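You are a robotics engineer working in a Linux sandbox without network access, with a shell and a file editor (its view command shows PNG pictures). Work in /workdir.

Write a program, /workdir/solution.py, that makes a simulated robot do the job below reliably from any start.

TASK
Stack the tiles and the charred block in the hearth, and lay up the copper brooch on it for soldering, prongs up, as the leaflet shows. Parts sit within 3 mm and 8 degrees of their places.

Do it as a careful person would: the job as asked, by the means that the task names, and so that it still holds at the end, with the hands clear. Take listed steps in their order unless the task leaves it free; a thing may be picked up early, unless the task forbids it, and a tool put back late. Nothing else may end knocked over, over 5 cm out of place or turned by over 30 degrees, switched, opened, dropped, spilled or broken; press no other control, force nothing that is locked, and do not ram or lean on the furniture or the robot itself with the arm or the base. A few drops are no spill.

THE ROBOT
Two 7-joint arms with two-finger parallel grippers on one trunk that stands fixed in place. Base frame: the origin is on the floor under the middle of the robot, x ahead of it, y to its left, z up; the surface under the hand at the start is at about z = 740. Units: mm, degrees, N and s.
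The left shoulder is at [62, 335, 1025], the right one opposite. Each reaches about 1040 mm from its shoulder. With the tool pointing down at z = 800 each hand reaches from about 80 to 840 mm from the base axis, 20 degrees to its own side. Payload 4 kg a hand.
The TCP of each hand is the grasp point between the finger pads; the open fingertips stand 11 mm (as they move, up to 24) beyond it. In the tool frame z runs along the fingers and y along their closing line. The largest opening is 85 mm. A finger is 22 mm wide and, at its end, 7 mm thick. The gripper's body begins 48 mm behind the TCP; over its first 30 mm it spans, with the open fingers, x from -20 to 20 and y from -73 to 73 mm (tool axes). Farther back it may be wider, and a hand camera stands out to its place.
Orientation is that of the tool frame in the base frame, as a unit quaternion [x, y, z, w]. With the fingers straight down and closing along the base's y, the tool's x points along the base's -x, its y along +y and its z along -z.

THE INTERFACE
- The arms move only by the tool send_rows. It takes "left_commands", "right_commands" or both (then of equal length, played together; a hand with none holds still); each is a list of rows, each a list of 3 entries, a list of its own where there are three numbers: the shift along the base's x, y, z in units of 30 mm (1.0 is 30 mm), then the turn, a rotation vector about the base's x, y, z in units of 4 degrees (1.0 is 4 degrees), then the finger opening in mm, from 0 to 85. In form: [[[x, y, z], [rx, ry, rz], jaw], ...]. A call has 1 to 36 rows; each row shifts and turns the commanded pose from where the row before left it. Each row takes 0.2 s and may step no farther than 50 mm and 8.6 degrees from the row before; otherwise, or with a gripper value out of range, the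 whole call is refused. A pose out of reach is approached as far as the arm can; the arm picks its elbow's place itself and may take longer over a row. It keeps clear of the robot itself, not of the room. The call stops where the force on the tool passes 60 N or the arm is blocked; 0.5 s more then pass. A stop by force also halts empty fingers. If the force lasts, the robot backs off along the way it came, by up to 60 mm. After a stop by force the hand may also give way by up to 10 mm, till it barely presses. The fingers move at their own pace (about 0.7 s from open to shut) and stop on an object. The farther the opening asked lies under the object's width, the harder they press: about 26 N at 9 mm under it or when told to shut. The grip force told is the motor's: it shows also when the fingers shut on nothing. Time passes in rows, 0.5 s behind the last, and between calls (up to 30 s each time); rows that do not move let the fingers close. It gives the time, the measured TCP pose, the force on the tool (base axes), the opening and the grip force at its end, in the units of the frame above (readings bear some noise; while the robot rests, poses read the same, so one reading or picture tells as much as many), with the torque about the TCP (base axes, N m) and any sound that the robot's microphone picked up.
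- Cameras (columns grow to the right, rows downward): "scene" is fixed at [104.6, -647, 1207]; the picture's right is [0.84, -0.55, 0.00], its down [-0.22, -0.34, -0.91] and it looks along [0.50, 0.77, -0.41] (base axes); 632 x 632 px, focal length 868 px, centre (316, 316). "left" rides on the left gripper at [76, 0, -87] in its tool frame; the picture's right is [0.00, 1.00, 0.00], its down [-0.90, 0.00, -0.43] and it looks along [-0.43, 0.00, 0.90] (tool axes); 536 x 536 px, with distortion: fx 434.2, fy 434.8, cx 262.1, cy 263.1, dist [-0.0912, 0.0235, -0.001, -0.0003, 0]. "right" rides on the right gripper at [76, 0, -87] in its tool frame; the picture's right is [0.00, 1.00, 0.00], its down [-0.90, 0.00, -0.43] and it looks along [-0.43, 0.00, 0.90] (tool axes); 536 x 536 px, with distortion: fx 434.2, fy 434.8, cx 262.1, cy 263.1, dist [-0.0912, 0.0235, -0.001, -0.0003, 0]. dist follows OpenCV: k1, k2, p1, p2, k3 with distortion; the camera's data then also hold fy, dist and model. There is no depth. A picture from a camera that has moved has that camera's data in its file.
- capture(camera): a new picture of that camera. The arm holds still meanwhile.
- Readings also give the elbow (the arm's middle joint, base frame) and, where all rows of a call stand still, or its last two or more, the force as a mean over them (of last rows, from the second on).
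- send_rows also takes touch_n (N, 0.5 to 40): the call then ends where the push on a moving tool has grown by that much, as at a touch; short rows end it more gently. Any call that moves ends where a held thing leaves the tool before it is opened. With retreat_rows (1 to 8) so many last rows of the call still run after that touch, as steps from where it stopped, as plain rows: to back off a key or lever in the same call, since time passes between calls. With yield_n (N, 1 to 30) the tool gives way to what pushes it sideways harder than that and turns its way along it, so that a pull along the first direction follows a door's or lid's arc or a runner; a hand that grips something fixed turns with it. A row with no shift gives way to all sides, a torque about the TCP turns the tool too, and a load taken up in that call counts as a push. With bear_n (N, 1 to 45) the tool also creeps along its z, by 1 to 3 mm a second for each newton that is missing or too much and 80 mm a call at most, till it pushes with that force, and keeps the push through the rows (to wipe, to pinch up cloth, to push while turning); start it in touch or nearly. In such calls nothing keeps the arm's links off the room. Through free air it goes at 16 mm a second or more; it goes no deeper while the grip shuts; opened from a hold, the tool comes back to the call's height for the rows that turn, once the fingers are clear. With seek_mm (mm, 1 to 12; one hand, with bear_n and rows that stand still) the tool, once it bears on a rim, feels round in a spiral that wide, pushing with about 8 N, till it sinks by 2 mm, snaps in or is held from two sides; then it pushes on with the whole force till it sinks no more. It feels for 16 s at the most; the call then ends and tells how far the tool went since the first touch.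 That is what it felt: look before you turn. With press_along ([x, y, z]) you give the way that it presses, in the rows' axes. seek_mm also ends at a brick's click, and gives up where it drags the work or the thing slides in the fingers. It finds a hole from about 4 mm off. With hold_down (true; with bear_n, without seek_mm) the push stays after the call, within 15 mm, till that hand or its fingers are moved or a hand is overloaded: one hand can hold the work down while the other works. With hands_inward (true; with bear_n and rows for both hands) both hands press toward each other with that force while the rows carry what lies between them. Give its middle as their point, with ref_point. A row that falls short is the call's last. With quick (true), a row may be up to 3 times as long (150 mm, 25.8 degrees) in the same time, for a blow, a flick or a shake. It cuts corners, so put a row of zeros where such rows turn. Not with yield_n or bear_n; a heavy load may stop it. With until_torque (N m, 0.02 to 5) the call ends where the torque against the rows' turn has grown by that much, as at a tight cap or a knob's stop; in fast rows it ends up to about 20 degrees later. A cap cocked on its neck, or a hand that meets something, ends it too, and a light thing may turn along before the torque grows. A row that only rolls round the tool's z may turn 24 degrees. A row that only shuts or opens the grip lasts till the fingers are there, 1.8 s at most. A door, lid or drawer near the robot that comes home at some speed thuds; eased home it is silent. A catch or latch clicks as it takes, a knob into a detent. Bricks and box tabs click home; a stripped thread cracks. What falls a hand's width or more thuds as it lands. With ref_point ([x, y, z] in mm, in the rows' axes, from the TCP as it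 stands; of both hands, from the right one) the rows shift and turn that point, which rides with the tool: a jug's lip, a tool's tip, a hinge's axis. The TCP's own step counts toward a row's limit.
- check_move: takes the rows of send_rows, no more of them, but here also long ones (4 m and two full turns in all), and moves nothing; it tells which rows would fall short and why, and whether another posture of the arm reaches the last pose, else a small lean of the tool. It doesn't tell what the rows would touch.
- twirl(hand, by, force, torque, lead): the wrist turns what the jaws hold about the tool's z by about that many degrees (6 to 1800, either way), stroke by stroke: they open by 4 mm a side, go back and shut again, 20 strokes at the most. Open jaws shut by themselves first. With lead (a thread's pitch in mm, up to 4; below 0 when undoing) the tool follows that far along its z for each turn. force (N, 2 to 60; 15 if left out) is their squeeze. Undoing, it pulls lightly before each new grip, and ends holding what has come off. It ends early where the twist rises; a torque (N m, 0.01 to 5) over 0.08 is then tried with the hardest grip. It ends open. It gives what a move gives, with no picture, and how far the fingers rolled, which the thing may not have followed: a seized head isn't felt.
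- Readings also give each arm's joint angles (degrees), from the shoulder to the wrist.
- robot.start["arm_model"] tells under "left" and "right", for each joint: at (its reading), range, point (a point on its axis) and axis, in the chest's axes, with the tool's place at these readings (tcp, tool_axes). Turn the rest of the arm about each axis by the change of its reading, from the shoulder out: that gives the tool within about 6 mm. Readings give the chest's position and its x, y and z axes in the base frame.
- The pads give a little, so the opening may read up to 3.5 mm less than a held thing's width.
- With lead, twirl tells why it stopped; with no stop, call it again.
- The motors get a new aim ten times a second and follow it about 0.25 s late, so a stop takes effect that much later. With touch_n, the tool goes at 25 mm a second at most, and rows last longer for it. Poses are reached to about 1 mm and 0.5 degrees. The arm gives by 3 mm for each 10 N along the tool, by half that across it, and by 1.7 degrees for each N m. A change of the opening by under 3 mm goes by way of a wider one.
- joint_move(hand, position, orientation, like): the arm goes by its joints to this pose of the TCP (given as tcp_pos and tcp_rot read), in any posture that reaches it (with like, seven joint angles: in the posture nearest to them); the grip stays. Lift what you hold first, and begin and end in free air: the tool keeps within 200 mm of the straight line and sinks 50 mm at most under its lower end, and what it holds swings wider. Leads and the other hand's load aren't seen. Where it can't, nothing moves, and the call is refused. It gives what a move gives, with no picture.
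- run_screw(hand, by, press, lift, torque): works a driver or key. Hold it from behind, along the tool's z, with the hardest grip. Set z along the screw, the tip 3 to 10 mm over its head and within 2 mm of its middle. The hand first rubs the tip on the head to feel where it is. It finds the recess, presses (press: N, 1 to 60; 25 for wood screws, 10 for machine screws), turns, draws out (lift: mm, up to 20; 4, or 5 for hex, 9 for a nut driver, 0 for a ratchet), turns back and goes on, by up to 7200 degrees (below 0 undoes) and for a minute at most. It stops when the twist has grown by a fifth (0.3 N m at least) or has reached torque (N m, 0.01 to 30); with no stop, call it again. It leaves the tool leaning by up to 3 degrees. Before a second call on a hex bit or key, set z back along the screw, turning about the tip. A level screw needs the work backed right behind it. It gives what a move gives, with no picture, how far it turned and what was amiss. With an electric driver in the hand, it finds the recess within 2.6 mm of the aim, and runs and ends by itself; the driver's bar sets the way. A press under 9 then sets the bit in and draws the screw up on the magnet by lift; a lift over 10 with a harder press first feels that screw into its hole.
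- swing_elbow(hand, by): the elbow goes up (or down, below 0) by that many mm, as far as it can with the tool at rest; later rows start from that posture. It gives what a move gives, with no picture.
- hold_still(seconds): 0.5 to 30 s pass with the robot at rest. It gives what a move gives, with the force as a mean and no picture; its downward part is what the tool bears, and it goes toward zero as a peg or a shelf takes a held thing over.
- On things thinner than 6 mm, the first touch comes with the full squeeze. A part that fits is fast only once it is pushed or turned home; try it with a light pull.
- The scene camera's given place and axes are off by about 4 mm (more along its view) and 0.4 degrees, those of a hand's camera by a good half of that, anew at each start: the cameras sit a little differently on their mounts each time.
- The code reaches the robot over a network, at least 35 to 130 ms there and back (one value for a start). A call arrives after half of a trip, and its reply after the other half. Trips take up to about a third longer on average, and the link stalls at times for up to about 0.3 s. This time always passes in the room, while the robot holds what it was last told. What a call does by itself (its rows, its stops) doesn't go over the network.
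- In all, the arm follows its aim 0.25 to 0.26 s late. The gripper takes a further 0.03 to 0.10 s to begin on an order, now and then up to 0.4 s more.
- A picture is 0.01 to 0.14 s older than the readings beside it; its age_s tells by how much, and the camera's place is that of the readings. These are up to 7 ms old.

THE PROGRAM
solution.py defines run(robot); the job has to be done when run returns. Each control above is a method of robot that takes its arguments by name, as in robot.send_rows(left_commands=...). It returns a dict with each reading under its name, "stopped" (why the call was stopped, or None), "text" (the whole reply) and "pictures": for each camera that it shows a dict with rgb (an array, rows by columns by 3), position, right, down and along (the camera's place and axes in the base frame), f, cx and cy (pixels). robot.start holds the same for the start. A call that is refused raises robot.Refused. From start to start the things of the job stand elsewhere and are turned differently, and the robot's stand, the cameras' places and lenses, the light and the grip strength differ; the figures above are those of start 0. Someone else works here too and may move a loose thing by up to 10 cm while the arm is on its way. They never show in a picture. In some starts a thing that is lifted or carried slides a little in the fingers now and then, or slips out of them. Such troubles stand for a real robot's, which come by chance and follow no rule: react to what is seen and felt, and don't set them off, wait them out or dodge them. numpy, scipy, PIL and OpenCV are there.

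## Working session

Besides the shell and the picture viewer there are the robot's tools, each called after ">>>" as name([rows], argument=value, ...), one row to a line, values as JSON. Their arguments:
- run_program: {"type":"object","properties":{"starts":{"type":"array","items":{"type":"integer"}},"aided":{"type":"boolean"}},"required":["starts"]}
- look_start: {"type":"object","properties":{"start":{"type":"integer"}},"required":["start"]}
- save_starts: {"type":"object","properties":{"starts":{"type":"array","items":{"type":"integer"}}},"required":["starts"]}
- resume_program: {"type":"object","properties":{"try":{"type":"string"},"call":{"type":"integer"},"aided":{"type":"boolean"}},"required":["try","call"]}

Start 0 reads:
t: 0.0
left_tcp_pos: [451.6, 87.0, 1081.0]
left_tcp_rot: [0.0, 1.0, 0.0, 0.0]
left_contact_force: [-0.4, -0.2, 0.2]
left_ft_torque: [0.02, -0.02, -0.01]
left_width: 85.2
left_grip_force: 0.1
left_joint angles: [18.5, 22.0, -20.3, 74.1, 7.5, 85.2, 141.9]
left_elbow: [211.3, 285.8, 1416.0]
right_tcp_pos: [464.1, -283.2, 1049.5]
right_tcp_rot: [0.001, 1.0, 0.0, 0.0]
right_contact_force: [0.0, 0.2, 0.0]
right_ft_torque: [-0.05, 0.01, -0.02]
right_width: 85.2
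right_grip_force: 0.1
right_joint angles: [-41.3, 35.7, -82.8, 88.2, 35.5, 87.2, 138.1]
right_elbow: [233.9, -498.0, 1370.0]
chest position: [0.1, -0.1, 1024.8]
chest axes: [[1.0, -0.0002, 0.0], [0.0002, 1.0, 0.0], [0.0, 0.0, 1.0]]
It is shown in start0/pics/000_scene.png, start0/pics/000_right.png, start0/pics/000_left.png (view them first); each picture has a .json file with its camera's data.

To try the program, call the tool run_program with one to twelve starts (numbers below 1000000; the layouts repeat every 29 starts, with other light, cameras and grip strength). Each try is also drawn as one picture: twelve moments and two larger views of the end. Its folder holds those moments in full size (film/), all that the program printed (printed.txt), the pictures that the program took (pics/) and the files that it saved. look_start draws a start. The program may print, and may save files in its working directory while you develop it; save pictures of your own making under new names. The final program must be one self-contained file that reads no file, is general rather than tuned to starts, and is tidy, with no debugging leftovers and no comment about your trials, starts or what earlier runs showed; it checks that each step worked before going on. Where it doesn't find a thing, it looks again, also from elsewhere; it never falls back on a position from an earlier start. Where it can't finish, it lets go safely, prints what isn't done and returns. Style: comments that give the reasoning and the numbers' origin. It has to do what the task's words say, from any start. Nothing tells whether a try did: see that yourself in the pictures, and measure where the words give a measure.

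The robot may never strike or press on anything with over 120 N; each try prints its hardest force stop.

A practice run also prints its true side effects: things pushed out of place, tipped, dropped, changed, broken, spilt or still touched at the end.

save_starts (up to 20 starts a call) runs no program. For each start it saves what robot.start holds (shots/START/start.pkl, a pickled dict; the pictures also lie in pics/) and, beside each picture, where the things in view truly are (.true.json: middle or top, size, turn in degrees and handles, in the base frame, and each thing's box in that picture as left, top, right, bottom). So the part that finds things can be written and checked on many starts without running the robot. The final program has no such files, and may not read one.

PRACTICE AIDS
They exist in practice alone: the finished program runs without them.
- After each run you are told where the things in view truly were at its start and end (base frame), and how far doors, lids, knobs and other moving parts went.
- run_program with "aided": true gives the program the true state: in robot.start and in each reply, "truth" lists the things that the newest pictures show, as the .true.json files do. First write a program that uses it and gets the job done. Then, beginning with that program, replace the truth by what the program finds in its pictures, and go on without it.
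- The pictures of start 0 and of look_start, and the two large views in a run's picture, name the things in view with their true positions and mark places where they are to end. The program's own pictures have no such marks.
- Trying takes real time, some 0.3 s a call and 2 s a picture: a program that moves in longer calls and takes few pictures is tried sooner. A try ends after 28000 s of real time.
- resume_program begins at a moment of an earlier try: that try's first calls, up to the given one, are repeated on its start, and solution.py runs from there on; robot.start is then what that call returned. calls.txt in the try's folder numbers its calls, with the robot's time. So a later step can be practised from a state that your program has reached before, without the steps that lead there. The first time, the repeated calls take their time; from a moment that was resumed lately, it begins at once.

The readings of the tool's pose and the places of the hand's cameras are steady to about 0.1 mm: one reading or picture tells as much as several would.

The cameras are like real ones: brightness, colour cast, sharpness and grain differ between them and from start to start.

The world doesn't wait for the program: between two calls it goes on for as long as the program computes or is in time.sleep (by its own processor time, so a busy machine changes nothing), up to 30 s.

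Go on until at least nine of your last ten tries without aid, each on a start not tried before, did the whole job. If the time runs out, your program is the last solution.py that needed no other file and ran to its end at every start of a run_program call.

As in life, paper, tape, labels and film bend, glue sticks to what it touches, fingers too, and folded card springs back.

```bash
cd /workdir; ls -laR . | head -60; cat start0/pics/*.json
```

```text
.:
total 16
drwxr-xr-x  4 agent agent 4096 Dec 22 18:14 .
drwxr-xr-x 22 root  root  4096 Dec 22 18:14 ..
drwxr-xr-x  2 agent agent 4096 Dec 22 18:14 pics
drwxr-xr-x  3 agent agent 4096 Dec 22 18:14 start0

./pics:
total 8
drwxr-xr-x 2 agent agent 4096 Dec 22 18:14 .
drwxr-xr-x 4 agent agent 4096 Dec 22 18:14 ..

./start0:
total 12
drwxr-xr-x 3 agent agent 4096 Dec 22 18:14 .
drwxr-xr-x 4 agent agent 4096 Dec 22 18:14 ..
drwxr-xr-x 2 agent agent 4096 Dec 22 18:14 pics

./start0/pics:
total 1368
drwxr-xr-x 2 agent agent   4096 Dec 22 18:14 .
drwxr-xr-x 3 agent agent   4096 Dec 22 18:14 ..
-rw-r--r-- 1 agent agent    273 Jan  1  1970 000_left.json
-rw-r--r-- 1 agent agent 370182 Jan  1  1970 000_left.png
-rw-r--r-- 1 agent agent    273 Jan  1  1970 000_right.json
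-rw-r--r-- 1 agent agent 368084 Jan  1  1970 000_right.png
-rw-r--r-- 1 agent agent    197 Jan  1  1970 000_scene.json
-rw-r--r-- 1 agent agent 636152 Jan  1  1970 000_scene.png
{"position": [376.1, 87.9, 1168.2], "right": [0.0004, 1.0, -0.0006], "down": [0.9021, -0.0001, 0.4314], "along": [0.4314, -0.0006, -0.9021], "f": 434.2, "cx": 262.1, "cy": 263.1, "fy": 434.8, "dist": [-0.0912, 0.0235, -0.001, -0.0003, 0], "model": "radial", "age_s": 0.039}{"position": [388.7, -283.0, 1137.2], "right": [0.0012, 1.0, -0.0001], "down": [0.902, -0.0011, 0.4317], "along": [0.4317, -0.0006, -0.902], "f": 434.2, "cx": 262.1, "cy": 263.1, "fy": 434.8, "dist": [-0.0912, 0.0235, -0.001, -0.0003, 0], "model": "radial", "age_s": 0.041}{"position": [104.6, -647.0, 1207.0], "right": [0.8382, -0.5453, 0.0], "down": [-0.2219, -0.3411, -0.9135], "along": [0.4981, 0.7657, -0.4069], "f": 868.2, "cx": 316.0, "cy": 316.0, "age_s": 0.035}
```

View /workdir/start0/pics/000_scene.png

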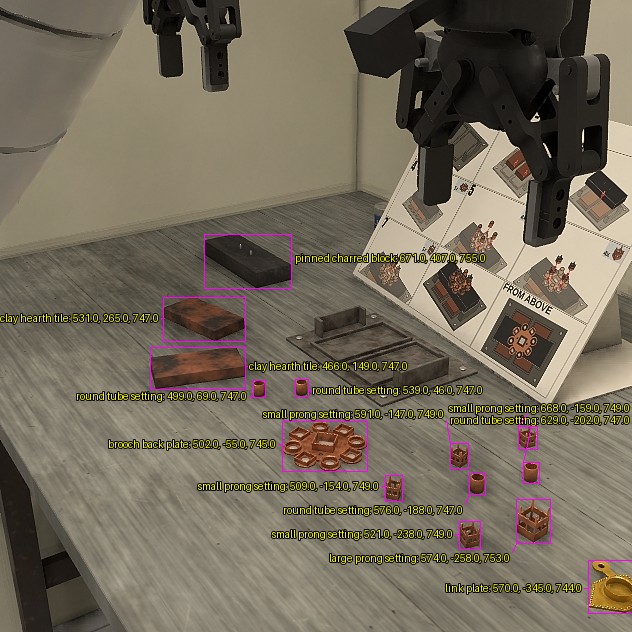

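View /workdir/start0/pics/000_right.png

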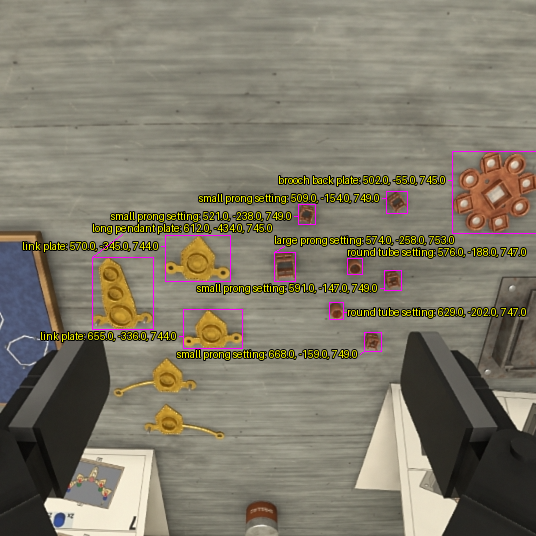

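View /workdir/start0/pics/000_left.png

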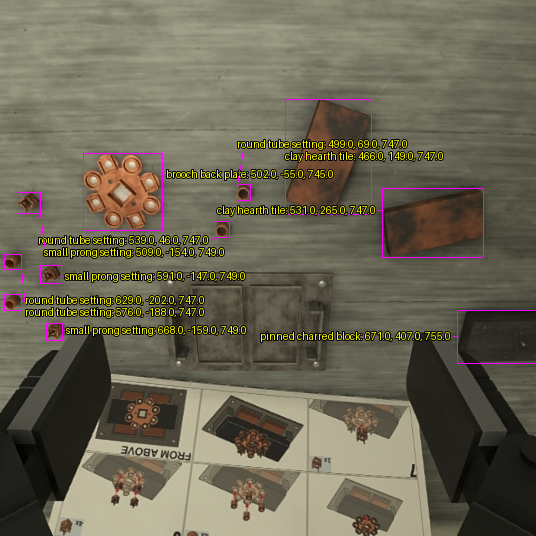

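>>> save_starts(starts=[0,1,2,3,4,5,6,7,8,9,10,11,12,13,14,15,16,17,18,19])

```text
shots/0: start.pkl, pics/000_scene.true.json, pics/000_right.true.json, pics/000_left.true.json
shots/1: start.pkl, pics/000_scene.true.json, pics/000_right.true.json, pics/000_left.true.json
shots/2: start.pkl, pics/000_scene.true.json, pics/000_right.true.json, pics/000_left.true.json
shots/3: start.pkl, pics/000_scene.true.json, pics/000_right.true.json, pics/000_left.true.json
shots/4: start.pkl, pics/000_scene.true.json, pics/000_right.true.json, pics/000_left.true.json
shots/5: start.pkl, pics/000_scene.true.json, pics/000_right.true.json, pics/000_left.true.json
shots/6: start.pkl, pics/000_scene.true.json, pics/000_right.true.json, pics/000_left.true.json
shots/7: start.pkl, pics/000_scene.true.json, pics/000_right.true.json, pics/000_left.true.json
shots/8: start.pkl, pics/000_scene.true.json, pics/000_right.true.json, pics/000_left.true.json
shots/9: start.pkl, pics/000_scene.true.json, pics/000_right.true.json, pics/000_left.true.json
shots/10: start.pkl, pics/000_scene.true.json, pics/000_right.true.json, pics/000_left.true.json
shots/11: start.pkl, pics/000_scene.true.json, pics/000_right.true.json, pics/000_left.true.json
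shots/12: start.pkl, pics/000_scene.true.json, pics/000_right.true.json, pics/000_left.true.json
shots/13: start.pkl, pics/000_scene.true.json, pics/000_right.true.json, pics/000_left.true.json
shots/14: start.pkl, pics/000_scene.true.json, pics/000_right.true.json, pics/000_left.true.json
shots/15: start.pkl, pics/000_scene.true.json, pics/000_right.true.json, pics/000_left.true.json
shots/16: start.pkl, pics/000_scene.true.json, pics/000_right.true.json, pics/000_left.true.json
shots/17: start.pkl, pics/000_scene.true.json, pics/000_right.true.json, pics/000_left.true.json
shots/18: start.pkl, pics/000_scene.true.json, pics/000_right.true.json, pics/000_left.true.json
shots/19: start.pkl, pics/000_scene.true.json, pics/000_right.true.json, pics/000_left.true.json
```

```bash
cd /workdir; nproc; free -g; python3 -c "import cv2, scipy, numpy, sys; print(cv2.__version__, scipy.__version__, numpy.__version__, sys.version)"; pip list 2>/dev/null
```

```text
2
               total        used        free      shared  buff/cache   available
Mem:               3           0           3           0           0           3
Swap:              0           0           0
4.12.0 1.16.1 2.3.5 3.13.15 (main, Aug  5 2026, 12:25:43) [GCC 15.3.0]
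```

>>> save_starts(starts=[20,21,22,23,24,25,26,27,28])

```text
shots/20: start.pkl, pics/000_scene.true.json, pics/000_right.true.json, pics/000_left.true.json
shots/21: start.pkl, pics/000_scene.true.json, pics/000_right.true.json, pics/000_left.true.json
shots/22: start.pkl, pics/000_scene.true.json, pics/000_right.true.json, pics/000_left.true.json
shots/23: start.pkl, pics/000_scene.true.json, pics/000_right.true.json, pics/000_left.true.json
shots/24: start.pkl, pics/000_scene.true.json, pics/000_right.true.json, pics/000_left.true.json
shots/25: start.pkl, pics/000_scene.true.json, pics/000_right.true.json, pics/000_left.true.json
shots/26: start.pkl, pics/000_scene.true.json, pics/000_right.true.json, pics/000_left.true.json
shots/27: start.pkl, pics/000_scene.true.json, pics/000_right.true.json, pics/000_left.true.json
shots/28: start.pkl, pics/000_scene.true.json, pics/000_right.true.json, pics/000_left.true.json
```

```bash
cd /workdir; ls -R shots/0; for c in scene left right; do echo $c; cat shots/0/pics/000_$c.true.json; echo; done; python3 -c "
import pickle
d=pickle.load(open('shots/0/start.pkl','rb'))
for k,v in d.items():
    if k=='pictures':
        for c,p in v.items(): print(c,{a:(b if a!='rgb' else b.shape) for a,b in p.items()})
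    else: print(k,repr(v))
"
```

```text
shots/0:
pics
start.pkl

shots/0/pics:
000_left.json
000_left.png
000_left.true.json
000_right.json
000_right.png
000_right.true.json
000_scene.json
000_scene.png
000_scene.true.json
scene
{"time_s": 0.0, "things": [{"name": "clay hearth tile", "centre": [466.0, 149.0, 747.0], "size": [50.0, 100.0, 15.0], "yaw": 73.0, "tilt": 0, "foot_top_z": [740.0, 755.0], "box": [150, 347, 245, 389]}, {"name": "clay hearth tile", "centre": [531.0, 265.0, 747.0], "size": [50.0, 100.0, 15.0], "yaw": -166.0, "tilt": 0, "foot_top_z": [740.0, 755.0], "box": [163, 297, 245, 341]}, {"name": "pinned charred block", "centre": [671.0, 407.0, 755.0], "size": [160.0, 58.0, 31.0], "yaw": 90.0, "tilt": 0, "foot_top_z": [740.0, 771.0], "box": [204, 234, 291, 288]}, {"name": "brooch back plate", "centre": [502.0, -55.0, 745.0], "size": [78.0, 78.0, 10.0], "yaw": 42.0, "tilt": 0, "foot_top_z": [740.0, 750.0], "box": [282, 421, 367, 471]}, {"name": "round tube setting", "centre": [539.0, 46.0, 747.0], "size": [13.0, 13.0, 14.0], "yaw": -105.0, "tilt": 0, "foot_top_z": [740.0, 754.0], "box": [295, 379, 308, 396]}, {"name": "small prong setting", "centre": [521.0, -238.0, 749.0], "size": [12.0, 12.0, 17.0], "yaw": 74.0, "tilt": 0, "foot_top_z": [740.0, 757.0], "box": [459, 521, 480, 549]}, {"name": "round tube setting", "centre": [629.0, -202.0, 747.0], "size": [13.0, 13.0, 14.0], "yaw": 156.0, "tilt": 0, "foot_top_z": [740.0, 754.0], "box": [523, 462, 539, 483]}, {"name": "small prong setting", "centre": [668.0, -159.0, 749.0], "size": [12.0, 12.0, 17.0], "yaw": 79.0, "tilt": 0, "foot_top_z": [740.0, 757.0], "box": [518, 426, 537, 449]}, {"name": "round tube setting", "centre": [499.0, 69.0, 747.0], "size": [13.0, 13.0, 14.0], "yaw": -129.0, "tilt": 0, "foot_top_z":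 [740.0, 754.0], "box": [253, 380, 265, 397]}, {"name": "small prong setting", "centre": [509.0, -154.0, 749.0], "size": [12.0, 12.0, 17.0], "yaw": -142.0, "tilt": 0, "foot_top_z": [740.0, 757.0], "box": [385, 475, 402, 501]}, {"name": "round tube setting", "centre": [576.0, -188.0, 747.0], "size": [13.0, 13.0, 14.0], "yaw": -136.0, "tilt": 0, "foot_top_z": [740.0, 754.0], "box": [469, 473, 485, 494]}, {"name": "small prong setting", "centre": [591.0, -147.0, 749.0], "size": [12.0, 12.0, 17.0], "yaw": 103.0, "tilt": 0, "foot_top_z": [740.0, 757.0], "box": [450, 443, 468, 468]}, {"name": "large prong setting", "centre": [574.0, -258.0, 753.0], "size": [18.0, 18.0, 26.0], "yaw": 95.0, "tilt": 0, "foot_top_z": [740.0, 766.0], "box": [516, 499, 550, 543]}, {"name": "link plate", "centre": [570.0, -345.0, 744.0], "size": [66.0, 50.0, 8.0], "yaw": -96.0, "tilt": 0, "foot_top_z": [740.0, 748.0], "box": [588, 560, 632, 613]}, {"name": "link plate", "centre": [655.0, -336.0, 744.0], "size": [66.0, 50.0, 8.0], "yaw": -85.0, "tilt": 0, "foot_top_z": [740.0, 748.0]}, {"name": "long pendant plate", "centre": [612.0, -434.0, 745.0], "size": [66.0, 86.0, 11.0], "yaw": -86.0, "tilt": 0, "foot_top_z": [740.0, 751.0]}]}
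left
{"time_s": 0.0, "things": [{"name": "clay hearth tile", "centre": [466.0, 149.0, 747.0], "size": [50.0, 100.0, 15.0], "yaw": 73.0, "tilt": 0, "foot_top_z": [740.0, 755.0], "box": [285, 99, 371, 214]}, {"name": "clay hearth tile", "centre": [531.0, 265.0, 747.0], "size": [50.0, 100.0, 15.0], "yaw": -166.0, "tilt": 0, "foot_top_z": [740.0, 755.0], "box": [382, 188, 483, 257]}, {"name": "pinned charred block", "centre": [671.0, 407.0, 755.0], "size": [160.0, 58.0, 31.0], "yaw": 90.0, "tilt": 0, "foot_top_z": [740.0, 771.0], "box": [457, 310, 544, 363]}, {"name": "brooch back plate", "centre": [502.0, -55.0, 745.0], "size": [78.0, 78.0, 10.0], "yaw": 42.0, "tilt": 0, "foot_top_z": [740.0, 750.0], "box": [83, 153, 162, 230]}, {"name": "round tube setting", "centre": [539.0, 46.0, 747.0], "size": [13.0, 13.0, 14.0], "yaw": -105.0, "tilt": 0, "foot_top_z": [740.0, 754.0], "box": [215, 221, 229, 237]}, {"name": "small prong setting", "centre": [521.0, -238.0, 749.0], "size": [12.0, 12.0, 17.0], "yaw": 74.0, "tilt": 0, "foot_top_z": [740.0, 757.0]}, {"name": "round tube setting", "centre": [629.0, -202.0, 747.0], "size": [13.0, 13.0, 14.0], "yaw": 156.0, "tilt": 0, "foot_top_z": [740.0, 754.0], "box": [4, 294, 21, 310]}, {"name": "small prong setting", "centre": [668.0, -159.0, 749.0], "size": [12.0, 12.0, 17.0], "yaw": 79.0, "tilt": 0, "foot_top_z": [740.0, 757.0], "box": [46, 323, 62, 340]}, {"name": "round tube setting", "centre": [499.0, 69.0, 747.0], "size": [13.0, 13.0, 14.0], "yaw": -129.0, "tilt": 0, "foot_top_z": [740.0, 754.0], "box": [237, 184, 250, 200]}, {"name": "small prong setting", "centre": [509.0, -154.0, 749.0], "size": [12.0, 12.0, 17.0], "yaw": -142.0, "tilt": 0, "foot_top_z": [740.0, 757.0], "box": [17, 192, 40, 213]}, {"name": "round tube setting", "centre":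 [576.0, -188.0, 747.0], "size": [13.0, 13.0, 14.0], "yaw": -136.0, "tilt": 0, "foot_top_z": [740.0, 754.0], "box": [4, 254, 21, 269]}, {"name": "small prong setting", "centre": [591.0, -147.0, 749.0], "size": [12.0, 12.0, 17.0], "yaw": 103.0, "tilt": 0, "foot_top_z": [740.0, 757.0], "box": [40, 265, 61, 283]}, {"name": "large prong setting", "centre": [574.0, -258.0, 753.0], "size": [18.0, 18.0, 26.0], "yaw": 95.0, "tilt": 0, "foot_top_z": [740.0, 766.0]}, {"name": "link plate", "centre": [570.0, -345.0, 744.0], "size": [66.0, 50.0, 8.0], "yaw": -96.0, "tilt": 0, "foot_top_z": [740.0, 748.0]}, {"name": "link plate", "centre": [655.0, -336.0, 744.0], "size": [66.0, 50.0, 8.0], "yaw": -85.0, "tilt": 0, "foot_top_z": [740.0, 748.0]}, {"name": "long pendant plate", "centre": [612.0, -434.0, 745.0], "size": [66.0, 86.0, 11.0], "yaw": -86.0, "tilt": 0, "foot_top_z": [740.0, 751.0]}]}
right
{"time_s": 0.0, "things": [{"name": "clay hearth tile", "centre": [466.0, 149.0, 747.0], "size": [50.0, 100.0, 15.0], "yaw": 73.0, "tilt": 0, "foot_top_z": [740.0, 755.0]}, {"name": "clay hearth tile", "centre": [531.0, 265.0, 747.0], "size": [50.0, 100.0, 15.0], "yaw": -166.0, "tilt": 0, "foot_top_z": [740.0, 755.0]}, {"name": "pinned charred block", "centre": [671.0, 407.0, 755.0], "size": [160.0, 58.0, 31.0], "yaw": 90.0, "tilt": 0, "foot_top_z": [740.0, 771.0]}, {"name": "brooch back plate", "centre": [502.0, -55.0, 745.0], "size": [78.0, 78.0, 10.0], "yaw": 42.0, "tilt": 0, "foot_top_z": [740.0, 750.0], "box": [452, 151, 538, 233]}, {"name": "round tube setting", "centre": [539.0, 46.0, 747.0], "size": [13.0, 13.0, 14.0], "yaw": -105.0, "tilt": 0, "foot_top_z": [740.0, 754.0]}, {"name": "small prong setting", "centre": [521.0, -238.0, 749.0], "size": [12.0, 12.0, 17.0], "yaw": 74.0, "tilt":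 0, "foot_top_z": [740.0, 757.0], "box": [298, 204, 315, 224]}, {"name": "round tube setting", "centre": [629.0, -202.0, 747.0], "size": [13.0, 13.0, 14.0], "yaw": 156.0, "tilt": 0, "foot_top_z": [740.0, 754.0], "box": [329, 302, 343, 319]}, {"name": "small prong setting", "centre": [668.0, -159.0, 749.0], "size": [12.0, 12.0, 17.0], "yaw": 79.0, "tilt": 0, "foot_top_z": [740.0, 757.0], "box": [364, 332, 381, 351]}, {"name": "round tube setting", "centre": [499.0, 69.0, 747.0], "size": [13.0, 13.0, 14.0], "yaw": -129.0, "tilt": 0, "foot_top_z": [740.0, 754.0]}, {"name": "small prong setting", "centre": [509.0, -154.0, 749.0], "size": [12.0, 12.0, 17.0], "yaw": -142.0, "tilt": 0, "foot_top_z": [740.0, 757.0], "box": [386, 191, 407, 213]}, {"name": "round tube setting", "centre": [576.0, -188.0, 747.0], "size": [13.0, 13.0, 14.0], "yaw": -136.0, "tilt": 0, "foot_top_z": [740.0, 754.0], "box": [347, 258, 362, 274]}, {"name": "small prong setting", "centre": [591.0, -147.0, 749.0], "size": [12.0, 12.0, 17.0], "yaw": 103.0, "tilt": 0, "foot_top_z": [740.0, 757.0], "box": [384, 270, 401, 290]}, {"name": "large prong setting", "centre": [574.0, -258.0, 753.0], "size": [18.0, 18.0, 26.0], "yaw": 95.0, "tilt": 0, "foot_top_z": [740.0, 766.0], "box": [274, 252, 295, 281]}, {"name": "link plate", "centre": [570.0, -345.0, 744.0], "size": [66.0, 50.0, 8.0], "yaw": -96.0, "tilt": 0, "foot_top_z": [740.0, 748.0], "box": [165, 235, 230, 281]}, {"name": "link plate", "centre": [655.0, -336.0, 744.0], "size": [66.0, 50.0, 8.0], "yaw": -85.0, "tilt": 0, "foot_top_z": [740.0, 748.0], "box": [183, 309, 242, 348]}, {"name": "long pendant plate", "centre": [612.0, -434.0, 745.0], "size": [66.0, 86.0, 11.0], "yaw": -86.0, "tilt": 0, "foot_top_z": [740.0, 751.0], "box": [92, 257, 153, 329]}]}
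stopped None
text 't: 0.0\nleft_tcp_pos: [451.6, 87.0, 1081.0]\nleft_tcp_rot: [0.0, 1.0, 0.0, 0.0]\nleft_contact_force: [-0.4, -0.2, 0.2]\nleft_ft_torque: [0.02, -0.02, -0.01]\nleft_width: 85.2\nleft_grip_force: 0.1\nleft_joint angles: [18.5, 22.0, -20.3, 74.1, 7.5, 85.2, 141.9]\nleft_elbow: [211.3, 285.8, 1416.0]\nright_tcp_pos: [464.1, -283.2, 1049.5]\nright_tcp_rot: [0.001, 1.0, 0.0, 0.0]\nright_contact_force: [0.0, 0.2, 0.0]\nright_ft_torque: [-0.05, 0.01, -0.02]\nright_width: 85.2\nright_grip_force: 0.1\nright_joint angles: [-41.3, 35.7, -82.8, 88.2, 35.5, 87.2, 138.1]\nright_elbow: [233.9, -498.0, 1370.0]\nchest position: [0.1, -0.1, 1024.8]\nchest axes: [[1.0, -0.0002, 0.0], [0.0002, 1.0, 0.0], [0.0, 0.0, 1.0]]'
t 0.0
left_tcp_pos [451.6, 87.0, 1081.0]
left_tcp_rot [0.0, 1.0, 0.0, 0.0]
left_contact_force [-0.4, -0.2, 0.2]
left_ft_torque [0.02, -0.02, -0.01]
left_width 85.2
left_grip_force 0.1
left_joint angles [18.5, 22.0, -20.3, 74.1, 7.5, 85.2, 141.9]
left_elbow [211.3, 285.8, 1416.0]
right_tcp_pos [464.1, -283.2, 1049.5]
right_tcp_rot [0.001, 1.0, 0.0, 0.0]
right_contact_force [0.0, 0.2, 0.0]
right_ft_torque [-0.05, 0.01, -0.02]
right_width 85.2
right_grip_force 0.1
right_joint angles [-41.3, 35.7, -82.8, 88.2, 35.5, 87.2, 138.1]
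right_elbow [233.9, -498.0, 1370.0]
chest position [0.1, -0.1, 1024.8]
chest axes [[1.0, -0.0002, 0.0], [0.0002, 1.0, 0.0], [0.0, 0.0, 1.0]]
scene {'position': array([ 104.6, -647. , 1207. ]), 'right': array([ 0.8382, -0.5453,  0.    ]), 'down': array([-0.2219, -0.3411, -0.9135]), 'along': array([ 0.4981,  0.7657, -0.4069]), 'f': 868.2, 'cx': 316.0, 'cy': 316.0, 'age_s': 0.035, 'rgb': (632, 632, 3)}
right {'position': array([ 388.7, -283. , 1137.2]), 'right': array([ 1.2e-03,  1.0e+00, -1.0e-04]), 'down': array([ 0.902 , -0.0011,  0.4317]), 'along': array([ 4.317e-01, -6.000e-04, -9.020e-01]), 'f': 434.2, 'cx': 262.1, 'cy': 263.1, 'fy': 434.8, 'dist': array([-0.0912,  0.0235, -0.001 , -0.0003,  0.    ]), 'model': 'radial', 'age_s': 0.041, 'rgb': (536, 536, 3)}
left {'position': array([ 376.1,   87.9, 1168.2]), 'right': array([ 4.e-04,  1.e+00, -6.e-04]), 'down': array([ 9.021e-01, -1.000e-04,  4.314e-01]), 'along': array([ 4.314e-01, -6.000e-04, -9.021e-01]), 'f': 434.2, 'cx': 262.1, 'cy': 263.1, 'fy': 434.8, 'dist': array([-0.0912,  0.0235, -0.001 , -0.0003,  0.    ]), 'model': 'radial', 'age_s': 0.039, 'rgb': (536, 536, 3)}
arm_model {'left': {'at': [18.54, 21.96, -20.34, 74.09, 7.49, 85.21, 141.86], 'range': [[-175.0, 175.0], [-126.0, 126.0], [-175.0, 175.0], [2.0, 145.0], [-175.0, 175.0], [-117.0, 117.0], [-175.0, 175.0]], 'point': [[60.0, 330.0, -128.4], [61.7, 335.1, 0.0], [138.3, 316.1, 195.1], [209.1, 286.1, 391.1], [368.6, 152.8, 374.6], [451.5, 87.4, 365.8], [451.4, 87.3, 198.3]], 'axis': [[0.0, 0.0, -1.0], [0.318, 0.9481, 0.0], [0.3545, -0.1189, 0.9274], [0.6039, 0.7864, -0.13], [0.7837, -0.6155, -0.083], [0.6177, 0.7865, 0.0], [0.0003, -0.0003, -1.0]], 'slides': [False, False, False, False, False, False, False], 'tcp': [451.5, 87.2, 56.3], 'tool_axes': [[-1.0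, 0.0002, -0.0003], [0.0002, 1.0, -0.0003], [0.0003, -0.0003, -1.0]]}, 'right': {'at': [-41.27, 35.72, -82.83, 88.2, 35.46, 87.25, 138.1], 'range': [[-175.0, 175.0], [-126.0, 126.0], [-175.0, 175.0], [2.0, 145.0], [-175.0, 175.0], [-117.0, 117.0], [-175.0, 175.0]], 'point': [[60.0, -330.0, -128.4], [56.5, -334.0, 0.0], [144.6, -419.8, 170.8], [233.5, -496.9, 345.3], [385.3, -354.0, 339.2], [464.0, -283.2, 334.2], [464.0, -283.0, 166.7]], 'axis': [[0.0, 0.0, 1.0], [0.6596, 0.7516, 0.0], [-0.4388, 0.385, -0.8119], [-0.5232, 0.6251, 0.5792], [-0.744, -0.6665, 0.0472], [-0.6672, 0.7448, -0.0003], [-0.0008, -0.0003, 1.0]], 'slides': [False, False, False, False, False, False, False], 'tcp': [464.1, -283.0, 24.7], 'tool_axes': [[-1.0, 0.0007, -0.0008], [0.0007, 1.0, 0.0003], [0.0008, 0.0003, -1.0]]}}
```

```bash
cd /workdir; mkdir -p dev view; cat > dev/mont.py <<'E'
import sys, cv2, numpy as np
def mont(files, out, cols=3, size=None, labels=None):
    ims=[cv2.imread(f) if isinstance(f,str) else f for f in files]
    if size: ims=[cv2.resize(i,(size,int(size*i.shape[0]/i.shape[1])),interpolation=cv2.INTER_AREA if size<i.shape[1] else cv2.INTER_CUBIC) for i in ims]
    h=max(i.shape[0] for i in ims); w=max(i.shape[1] for i in ims)
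    rows=(len(ims)+cols-1)//cols
    M=np.zeros((rows*h,cols*w,3),np.uint8)
    for k,i in enumerate(ims):
        r,c=divmod(k,cols); M[r*h:r*h+i.shape[0],c*w:c*w+i.shape[1]]=i
        if labels: cv2.putText(M,str(labels[k]),(c*w+4,r*h+16),0,0.55,(0,255,255),2)
    cv2.imwrite(out,M)
if __name__=='__main__':
    mont(sys.argv[4:],sys.argv[1],int(sys.argv[2]),int(sys.argv[3]) or None,[f.split('/')[-1][:-4] for f in sys.argv[4:]])
E
python3 - <<'E'
import sys; sys.path.insert(0,'dev')
from mont import mont
mont([f'shots/{i}/pics/000_scene.png' for i in range(0,12)],'view/a.png',4,480,list(range(12)))
mont([f'shots/{i}/pics/000_scene.png' for i in range(12,29)],'view/b.png',5,400,list(range(12,29)))
import cv2
im=cv2.imread('shots/0/pics/000_scene.png')
cv2.imwrite('view/c.png',cv2.resize(im[110:410,340:632],None,fx=4,fy=4,interpolation=cv2.INTER_CUBIC))
E
```

```text
(no output)
```

View /workdir/view/a.png

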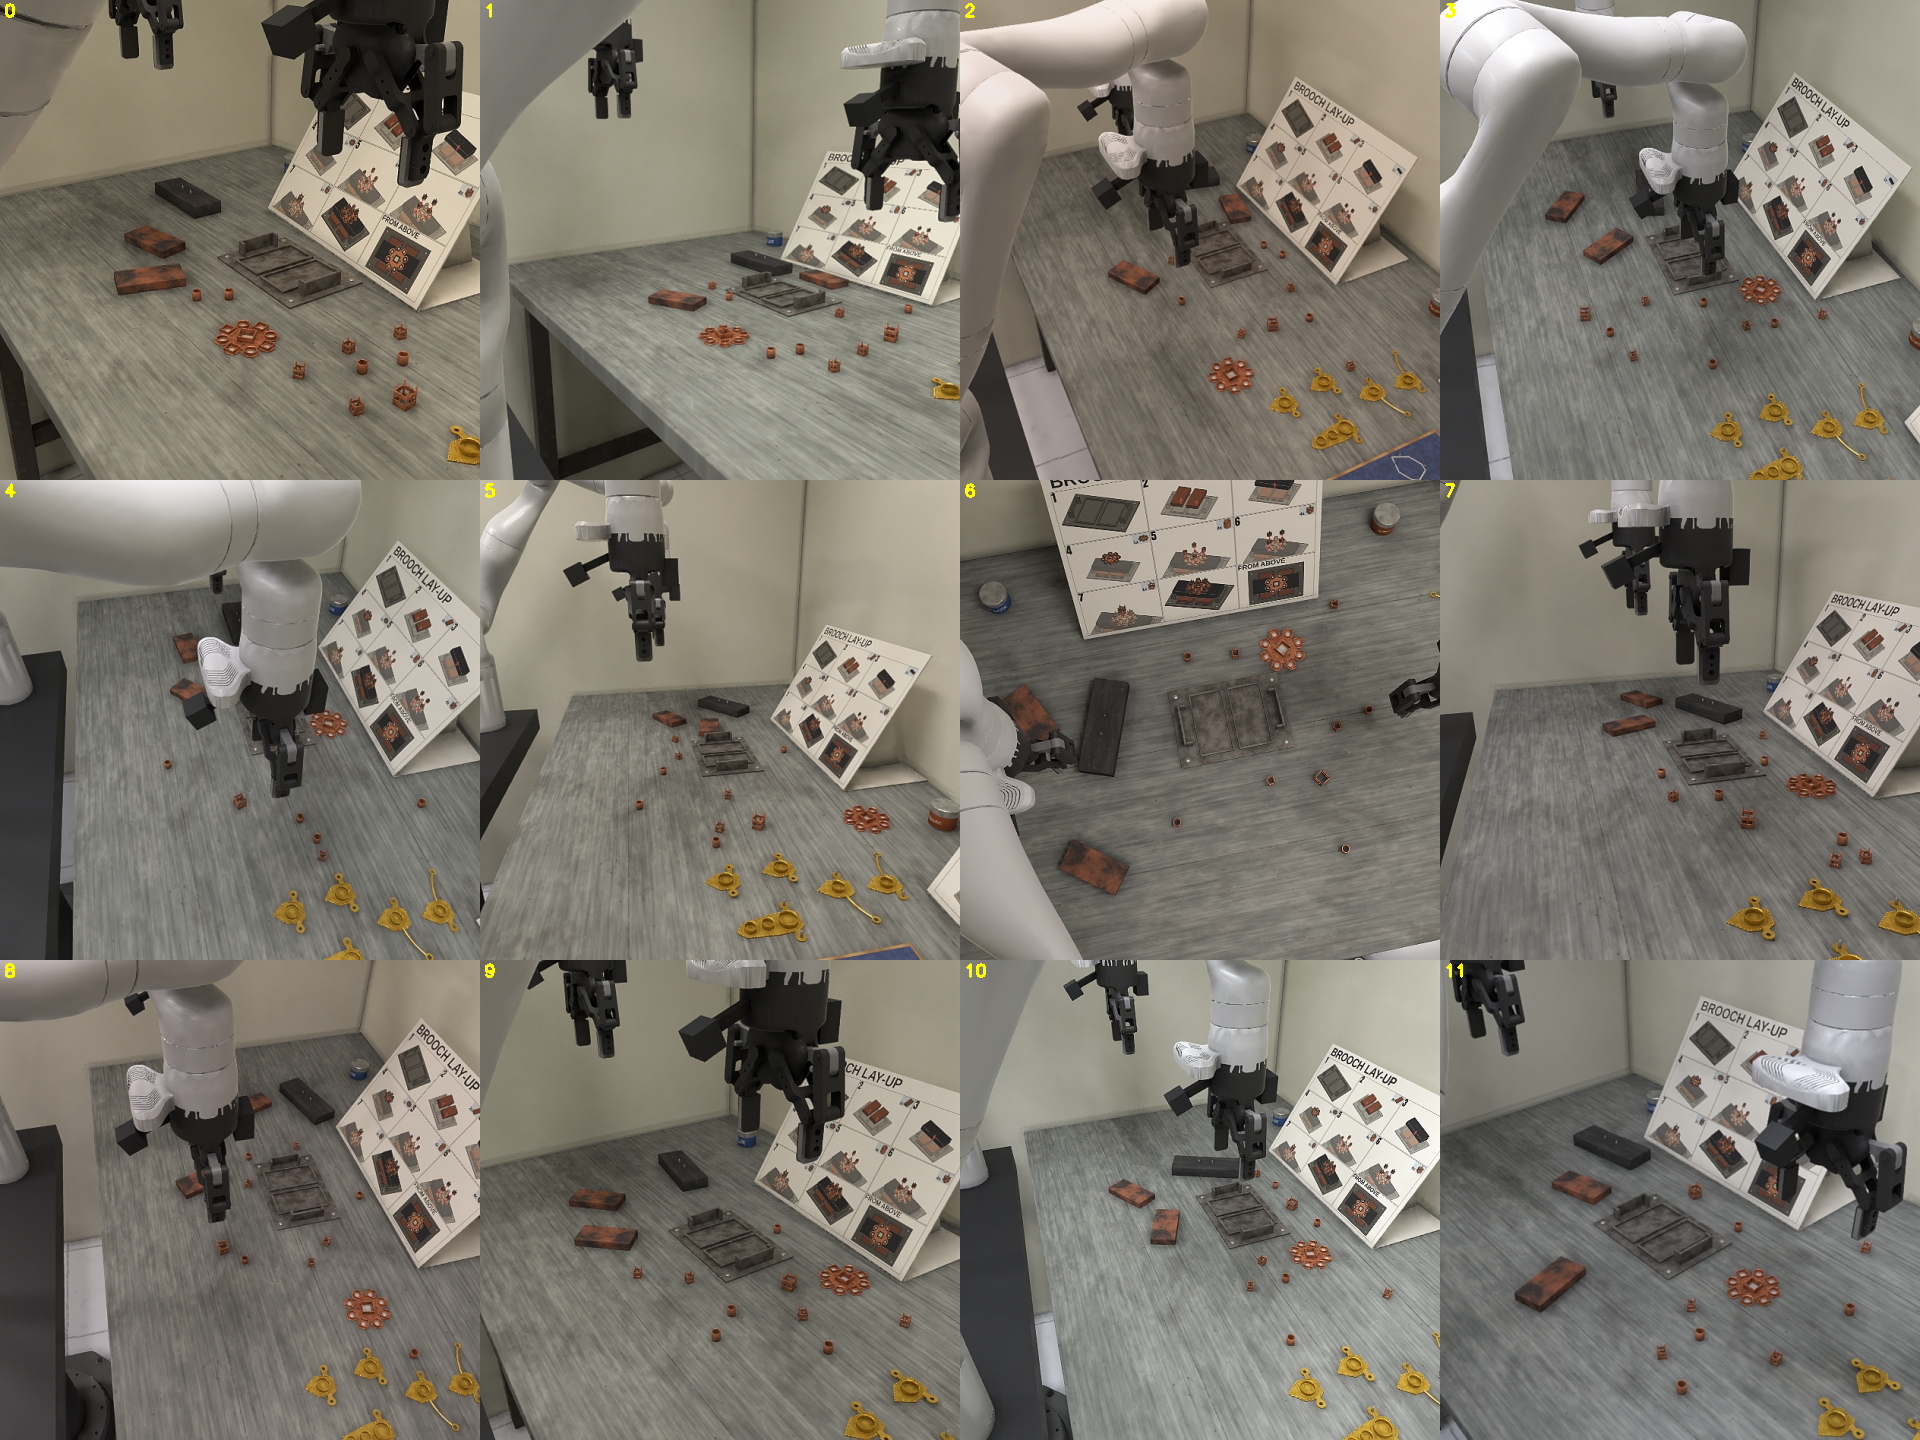

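View /workdir/view/c.png

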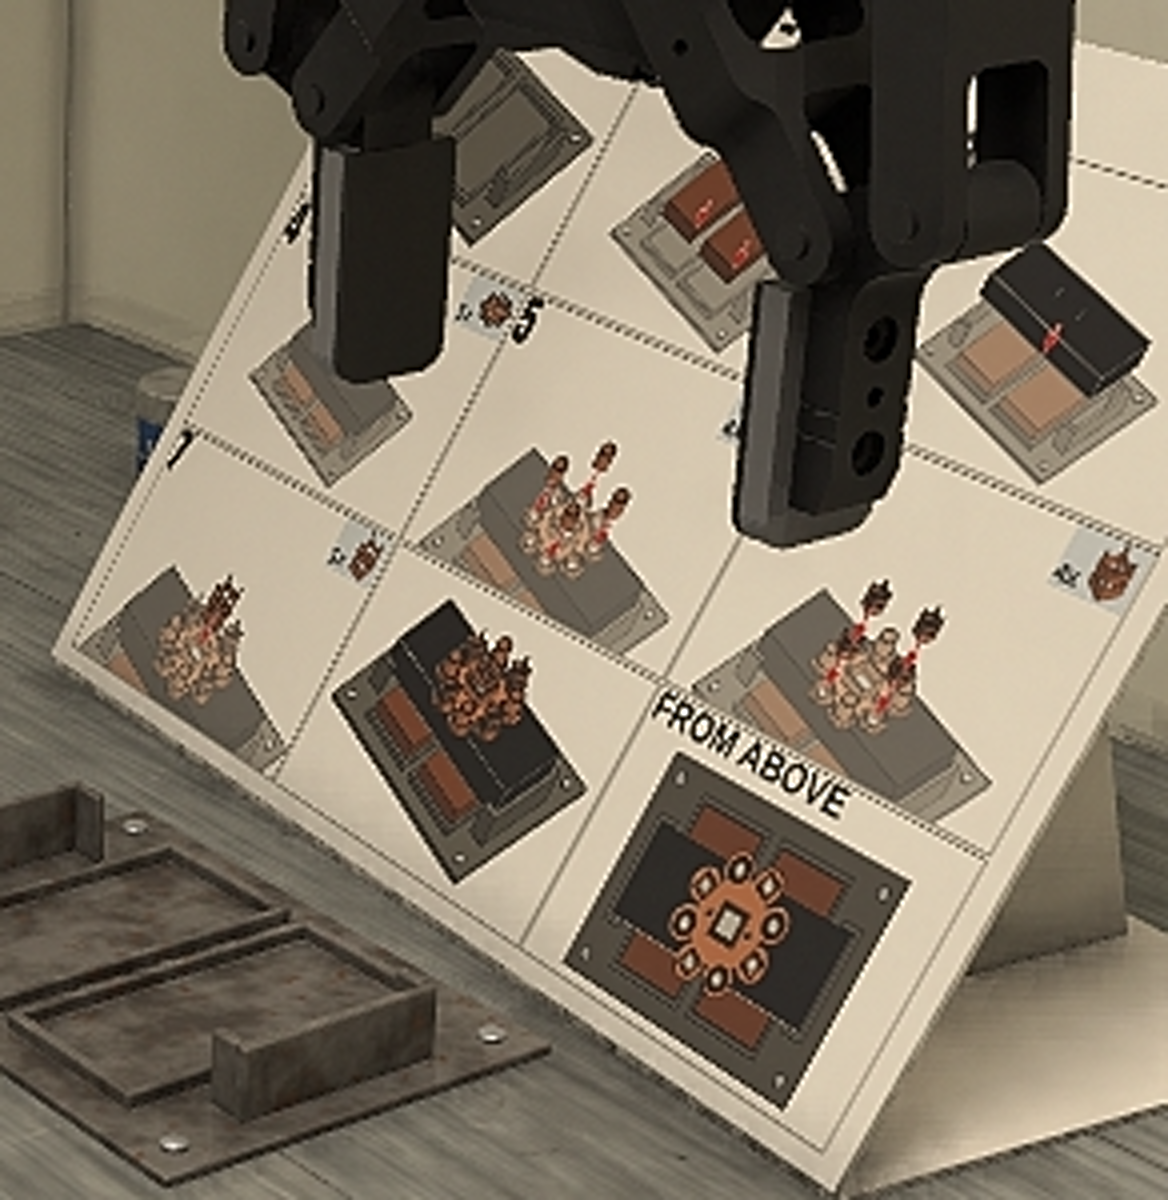

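```bash
cd /workdir; python3 - <<'E'
import json,pickle,numpy as np,collections
allp=collections.defaultdict(list)
for i in range(29):
    d=pickle.load(open(f'shots/{i}/start.pkl','rb'))
    t=json.load(open(f'shots/{i}/pics/000_scene.true.json'))['things']
    print(i,'L',d['left_tcp_pos'],d['left_tcp_rot'],'R',d['right_tcp_pos'],d['right_tcp_rot'],d['chest position'], 'cam',d['pictures']['scene']['position'],d['pictures']['scene']['f'],d['pictures']['left']['f'],d['pictures']['left']['rgb'].shape, len(t), t[0]['foot_top_z'])
    for x in t: allp[x['name']].append(x['centre']+x['size']+[x['tilt']])
for k,v in allp.items():
    v=np.array(v); print(k,len(v),v.min(0),v.max(0))
import cv2
im=np.full((1000,1400,3),255,np.uint8)
col={'clay hearth tile':(0,0,200),'pinned charred block':(0,0,0),'brooch back plate':(0,150,0),'round tube setting':(255,0,0),'small prong setting':(255,150,0),'large prong setting':(255,0,255)}
for k,v in allp.items():
    for p in v: cv2.circle(im,(int(700-p[1]),int(1000-p[0])),4,col.get(k,(0,200,255)),-1)
for x in range(0,1000,100): cv2.line(im,(0,1000-x),(1400,1000-x),(200,200,200)); cv2.putText(im,str(x),(0,1000-x),0,.5,(0,0,0))
for y in range(-600,700,100): cv2.line(im,(700-y,0),(700-y,1000),(200,200,200)); cv2.putText(im,str(y),(700-y,990),0,.5,(0,0,0))
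cv2.imwrite('view/a.png',im)
E
```

```text
0 L [451.6, 87.0, 1081.0] [0.0, 1.0, 0.0, 0.0] R [464.1, -283.2, 1049.5] [0.001, 1.0, 0.0, 0.0] [0.1, -0.1, 1024.8] cam [ 104.6 -647.  1207. ] 868.2 434.2 (536, 536, 3) 16 [740.0, 755.0]
1 L [421.2, 184.6, 1091.9] [0.0, 1.0, 0.0, 0.0] R [531.7, -332.6, 984.4] [0.0, 1.0, 0.0, 0.001] [-0.2, 0.1, 1024.6] cam [  39.8 -683.  1067.1] 705.5 434.2 (536, 536, 3) 16 [740.0, 755.0]
2 L [505.5, 199.0, 998.7] [0.0, 1.0, 0.0, 0.0] R [408.8, -210.2, 1088.3] [0.0, 1.0, 0.0, 0.0] [-0.1, -0.1, 1024.7] cam [ 136.7 -876.4 1639.9] 868.2 434.2 (536, 536, 3) 16 [740.0, 755.0]
3 L [492.0, 312.4, 1018.6] [0.0, 1.0, 0.0, 0.001] R [522.4, -149.1, 990.3] [0.0, 1.0, 0.0, 0.0] [0.1, -0.0, 1024.8] cam [ 259.1 -856.  1600.7] 868.2 434.2 (536, 536, 3) 16 [740.0, 755.0]
4 L [505.7, 198.3, 1044.3] [0.0, 1.0, 0.0, 0.0] R [498.0, -218.2, 1019.6] [0.001, 1.0, 0.0, 0.001] [-0.1, -0.0, 1024.9] cam [ 373.9 -578.2 1470.3] 631.5 434.2 (536, 536, 3) 16 [740.0, 755.0]
5 L [525.8, 137.2, 1000.7] [0.0, 1.0, 0.0, 0.0] R [482.9, -249.6, 1052.2] [0.001, 1.0, 0.0, 0.0] [0.2, 0.1, 1024.8] cam [ 466.6 -879.8 1170.8] 567.8 434.2 (536, 536, 3) 16 [740.0, 755.0]
6 L [515.0, 357.6, 1053.3] [0.001, 1.0, -0.001, 0.001] R [514.4, -174.8, 996.2] [0.0, 1.0, 0.0, 0.0] [0.2, -0.0, 1024.8] cam [ 326.8  178.  1818.2] 868.2 434.2 (536, 536, 3) 16 [740.0, 755.0]
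7 L [506.1, 197.4, 1002.2] [0.0, 1.0, 0.0, 0.0] R [496.0, -222.8, 992.3] [0.001, 1.0, 0.0, 0.001] [-0.1, -0.0, 1024.7] cam [ 332.7 -770.  1130. ] 691.9 434.2 (536, 536, 3) 16 [740.0, 755.0]
8 L [472.8, 268.2, 1019.5] [0.0, 1.0, 0.0, 0.0] R [437.7, -141.2, 1076.6] [0.0, 1.0, 0.001, 0.001] [-0.0, -0.2, 1025.0] cam [ 377.2 -576.9 1543.4] 675.7 434.2 (536, 536, 3) 15 [740.0, 755.0]
9 L [441.6, 128.2, 1087.6] [0.0, 1.0, 0.0, 0.0] R [457.3, -293.6, 1078.4] [0.0, 1.0, 0.0, 0.001] [-0.1, 0.1, 1024.8] cam [ 135.2 -702.7 1277.3] 762.8 434.2 (536, 536, 3) 16 [740.0, 755.0]
10 L [429.9, 163.3, 1074.6] [0.0, 1.0, 0.0, 0.0] R [495.7, -222.8, 1009.5] [0.0, 1.0, 0.0, 0.0] [-0.2, 0.0, 1024.8] cam [ 242.  -772.  1361.5] 628.9 434.2 (536, 536, 3) 16 [740.0, 755.0]
11 L [444.6, 117.3, 1070.3] [0.0, 1.0, 0.0, 0.0] R [530.0, -382.6, 1008.2] [0.0, 1.0, 0.0, 0.0] [0.0, 0.1, 1024.7] cam [  68.7 -692.  1367.4] 848.5 434.2 (536, 536, 3) 16 [740.0, 755.0]
12 L [539.3, 65.9, 1073.2] [0.0, 1.0, 0.0, 0.0] R [529.6, -335.7, 988.4] [0.0, 1.0, 0.0, 0.001] [0.0, 0.1, 1024.8] cam [ -82.6 -635.5 1079.1] 868.2 434.2 (536, 536, 3) 16 [740.0, 755.0]
13 L [512.8, 360.6, 986.3] [0.0, 1.0, 0.0, 0.0] R [529.8, -122.1, 985.9] [0.0, 1.0, 0.0, 0.0] [0.1, -0.2, 1024.9] cam [ 435.    -7.  1773.8] 661.7 434.2 (536, 536, 3) 16 [740.0, 755.0]
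14 L [424.7, 176.3, 1093.0] [0.0, 1.0, 0.0, 0.0] R [455.5, -296.7, 1023.9] [0.001, 1.0, 0.0, 0.0] [-0.0, -0.2, 1024.7] cam [  98.3 -670.2 1231.8] 868.2 434.2 (536, 536, 3) 16 [740.0, 755.0]
15 L [496.1, 221.8, 1063.9] [0.0, 1.0, 0.0, 0.0] R [471.5, -270.4, 1052.4] [0.001, 1.0, 0.0, 0.0] [-0.0, -0.1, 1024.7] cam [  22.2 -344.3 1477.3] 566.7 434.2 (536, 536, 3) 16 [740.0, 755.0]
16 L [420.7, 185.5, 1086.8] [0.0, 1.0, 0.0, 0.0] R [479.5, -256.0, 1056.1] [0.001, 1.0, 0.0, 0.0] [0.1, -0.0, 1024.9] cam [  76.4 -618.8 1224.3] 756.0 434.2 (536, 536, 3) 16 [740.0, 755.0]
17 L [453.7, 75.3, 1083.9] [0.0, 1.0, 0.0, 0.0] R [479.2, -256.7, 1039.3] [0.001, 1.0, 0.0, 0.001] [-0.0, 0.0, 1024.9] cam [ 249.4 -705.4 1271.8] 614.9 434.2 (536, 536, 3) 16 [740.0, 755.0]
18 L [449.8, 305.6, 1047.5] [0.0, 1.0, 0.0, 0.001] R [515.8, -170.8, 1005.3] [0.0, 1.0, 0.0, 0.0] [0.1, 0.1, 1024.7] cam [  23.6   21.2 1508.3] 238.7 434.2 (536, 536, 3) 16 [740.0, 755.0]
19 L [528.2, 126.7, 997.0] [-0.001, 1.0, 0.0, 0.0] R [478.1, -258.6, 1069.4] [0.0, 1.0, 0.0, 0.001] [-0.1, 0.1, 1024.8] cam [  206.5 -1065.8  1550.6] 868.2 434.2 (536, 536, 3) 16 [740.0, 755.0]
20 L [505.9, 198.8, 1048.3] [0.0, 1.0, 0.0, 0.0] R [481.9, -251.3, 1014.8] [0.001, 1.0, 0.0, 0.0] [-0.0, -0.1, 1024.9] cam [  -4.2 -622.8 1132.3] 777.4 434.2 (536, 536, 3) 16 [740.0, 755.0]
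21 L [528.2, 127.6, 996.0] [0.0, 1.0, 0.0, 0.0] R [470.2, -272.5, 1031.9] [0.001, 1.0, 0.0, 0.0] [-0.1, 0.1, 1024.9] cam [  39.  -701.6 1077.7] 731.4 434.2 (536, 536, 3) 16 [740.0, 755.0]
22 L [487.3, 240.6, 1064.0] [0.0, 1.0, 0.0, 0.0] R [443.0, -123.3, 1041.0] [0.0, 1.0, 0.0, 0.0] [0.0, -0.1, 1024.9] cam [ 292.  -482.2 1505.1] 630.9 434.2 (536, 536, 3) 16 [740.0, 755.0]
23 L [448.2, 102.8, 1068.8] [0.0, 1.0, 0.0, 0.0] R [423.8, -179.3, 1080.0] [0.0, 1.0, 0.001, 0.001] [-0.1, 0.0, 1024.8] cam [  -46.8 -1136.8  1753.1] 868.2 434.2 (536, 536, 3) 16 [740.0, 755.0]
24 L [511.9, 182.0, 985.3] [0.0, 1.0, 0.0, 0.0] R [496.0, -222.1, 1001.2] [0.0, 1.0, 0.0, 0.0] [0.0, -0.0, 1024.8] cam [  34.7 -671.1 1075.9] 742.1 434.2 (536, 536, 3) 16 [740.0, 755.0]
25 L [440.6, 131.0, 1062.5] [0.0, 1.0, 0.0, 0.0] R [489.8, -236.0, 1018.5] [0.0, 1.0, 0.0, 0.0] [-0.1, 0.0, 1025.0] cam [ 147.9 -888.8 1528.4] 868.2 434.2 (536, 536, 3) 16 [740.0, 755.0]
26 L [431.7, 158.1, 1076.8] [0.0, 1.0, 0.0, 0.0] R [433.9, -151.6, 1065.4] [0.0, 1.0, 0.0, 0.0] [-0.2, 0.1, 1024.8] cam [  69.7 -920.2 1627.7] 868.2 434.2 (536, 536, 3) 15 [740.0, 755.0]
27 L [505.2, 200.9, 983.7] [0.0, 1.0, 0.0, 0.001] R [508.5, -192.4, 1015.7] [0.0, 1.0, 0.0, 0.0] [0.2, -0.0, 1024.9] cam [ 205.4 -642.7 1419.6] 826.7 434.2 (536, 536, 3) 16 [740.0, 755.0]
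28 L [451.1, 89.9, 1086.4] [0.0, 1.0, 0.0, 0.0] R [450.2, -304.4, 1053.6] [0.0, 1.0, 0.0, 0.0] [0.0, -0.0, 1024.8] cam [ 416.  -267.9 1761.4] 674.3 434.2 (536, 536, 3) 16 [740.0, 755.0]
clay hearth tile 58 [371. -23. 747.  50. 100.  15.   0.] [847. 560. 747.  50. 100.  15.   0.]
pinned charred block 29 [477. 163. 755. 160.  58.  31.   0.] [815. 499. 755. 160.  58.  31.   0.]
brooch back plate 29 [ 499. -291.  745.   78.   78.   10.    0.] [875. 169. 745.  78.  78.  10.   0.]
round tube setting 116 [ 363. -364.  747.   13.   13.   14.    0.] [833. 238. 747.  13.  13.  14.   0.]
small prong setting 116 [ 391. -379.  749.   12.   12.   17.    0.] [854. 321. 749.  12.  12.  17.   0.]
large prong setting 29 [ 370. -317.  753.   18.   18.   26.    0.] [804.  84. 753.  18.  18.  26.   0.]
link plate 58 [ 520. -445.  744.   66.   50.    8.    0.] [ 705. -236.  744.   66.   50.    8.    0.]
long pendant plate 27 [ 562. -534.  745.   66.   86.   11.    0.] [ 662. -334.  745.   66.   86.   11.    0.]
```

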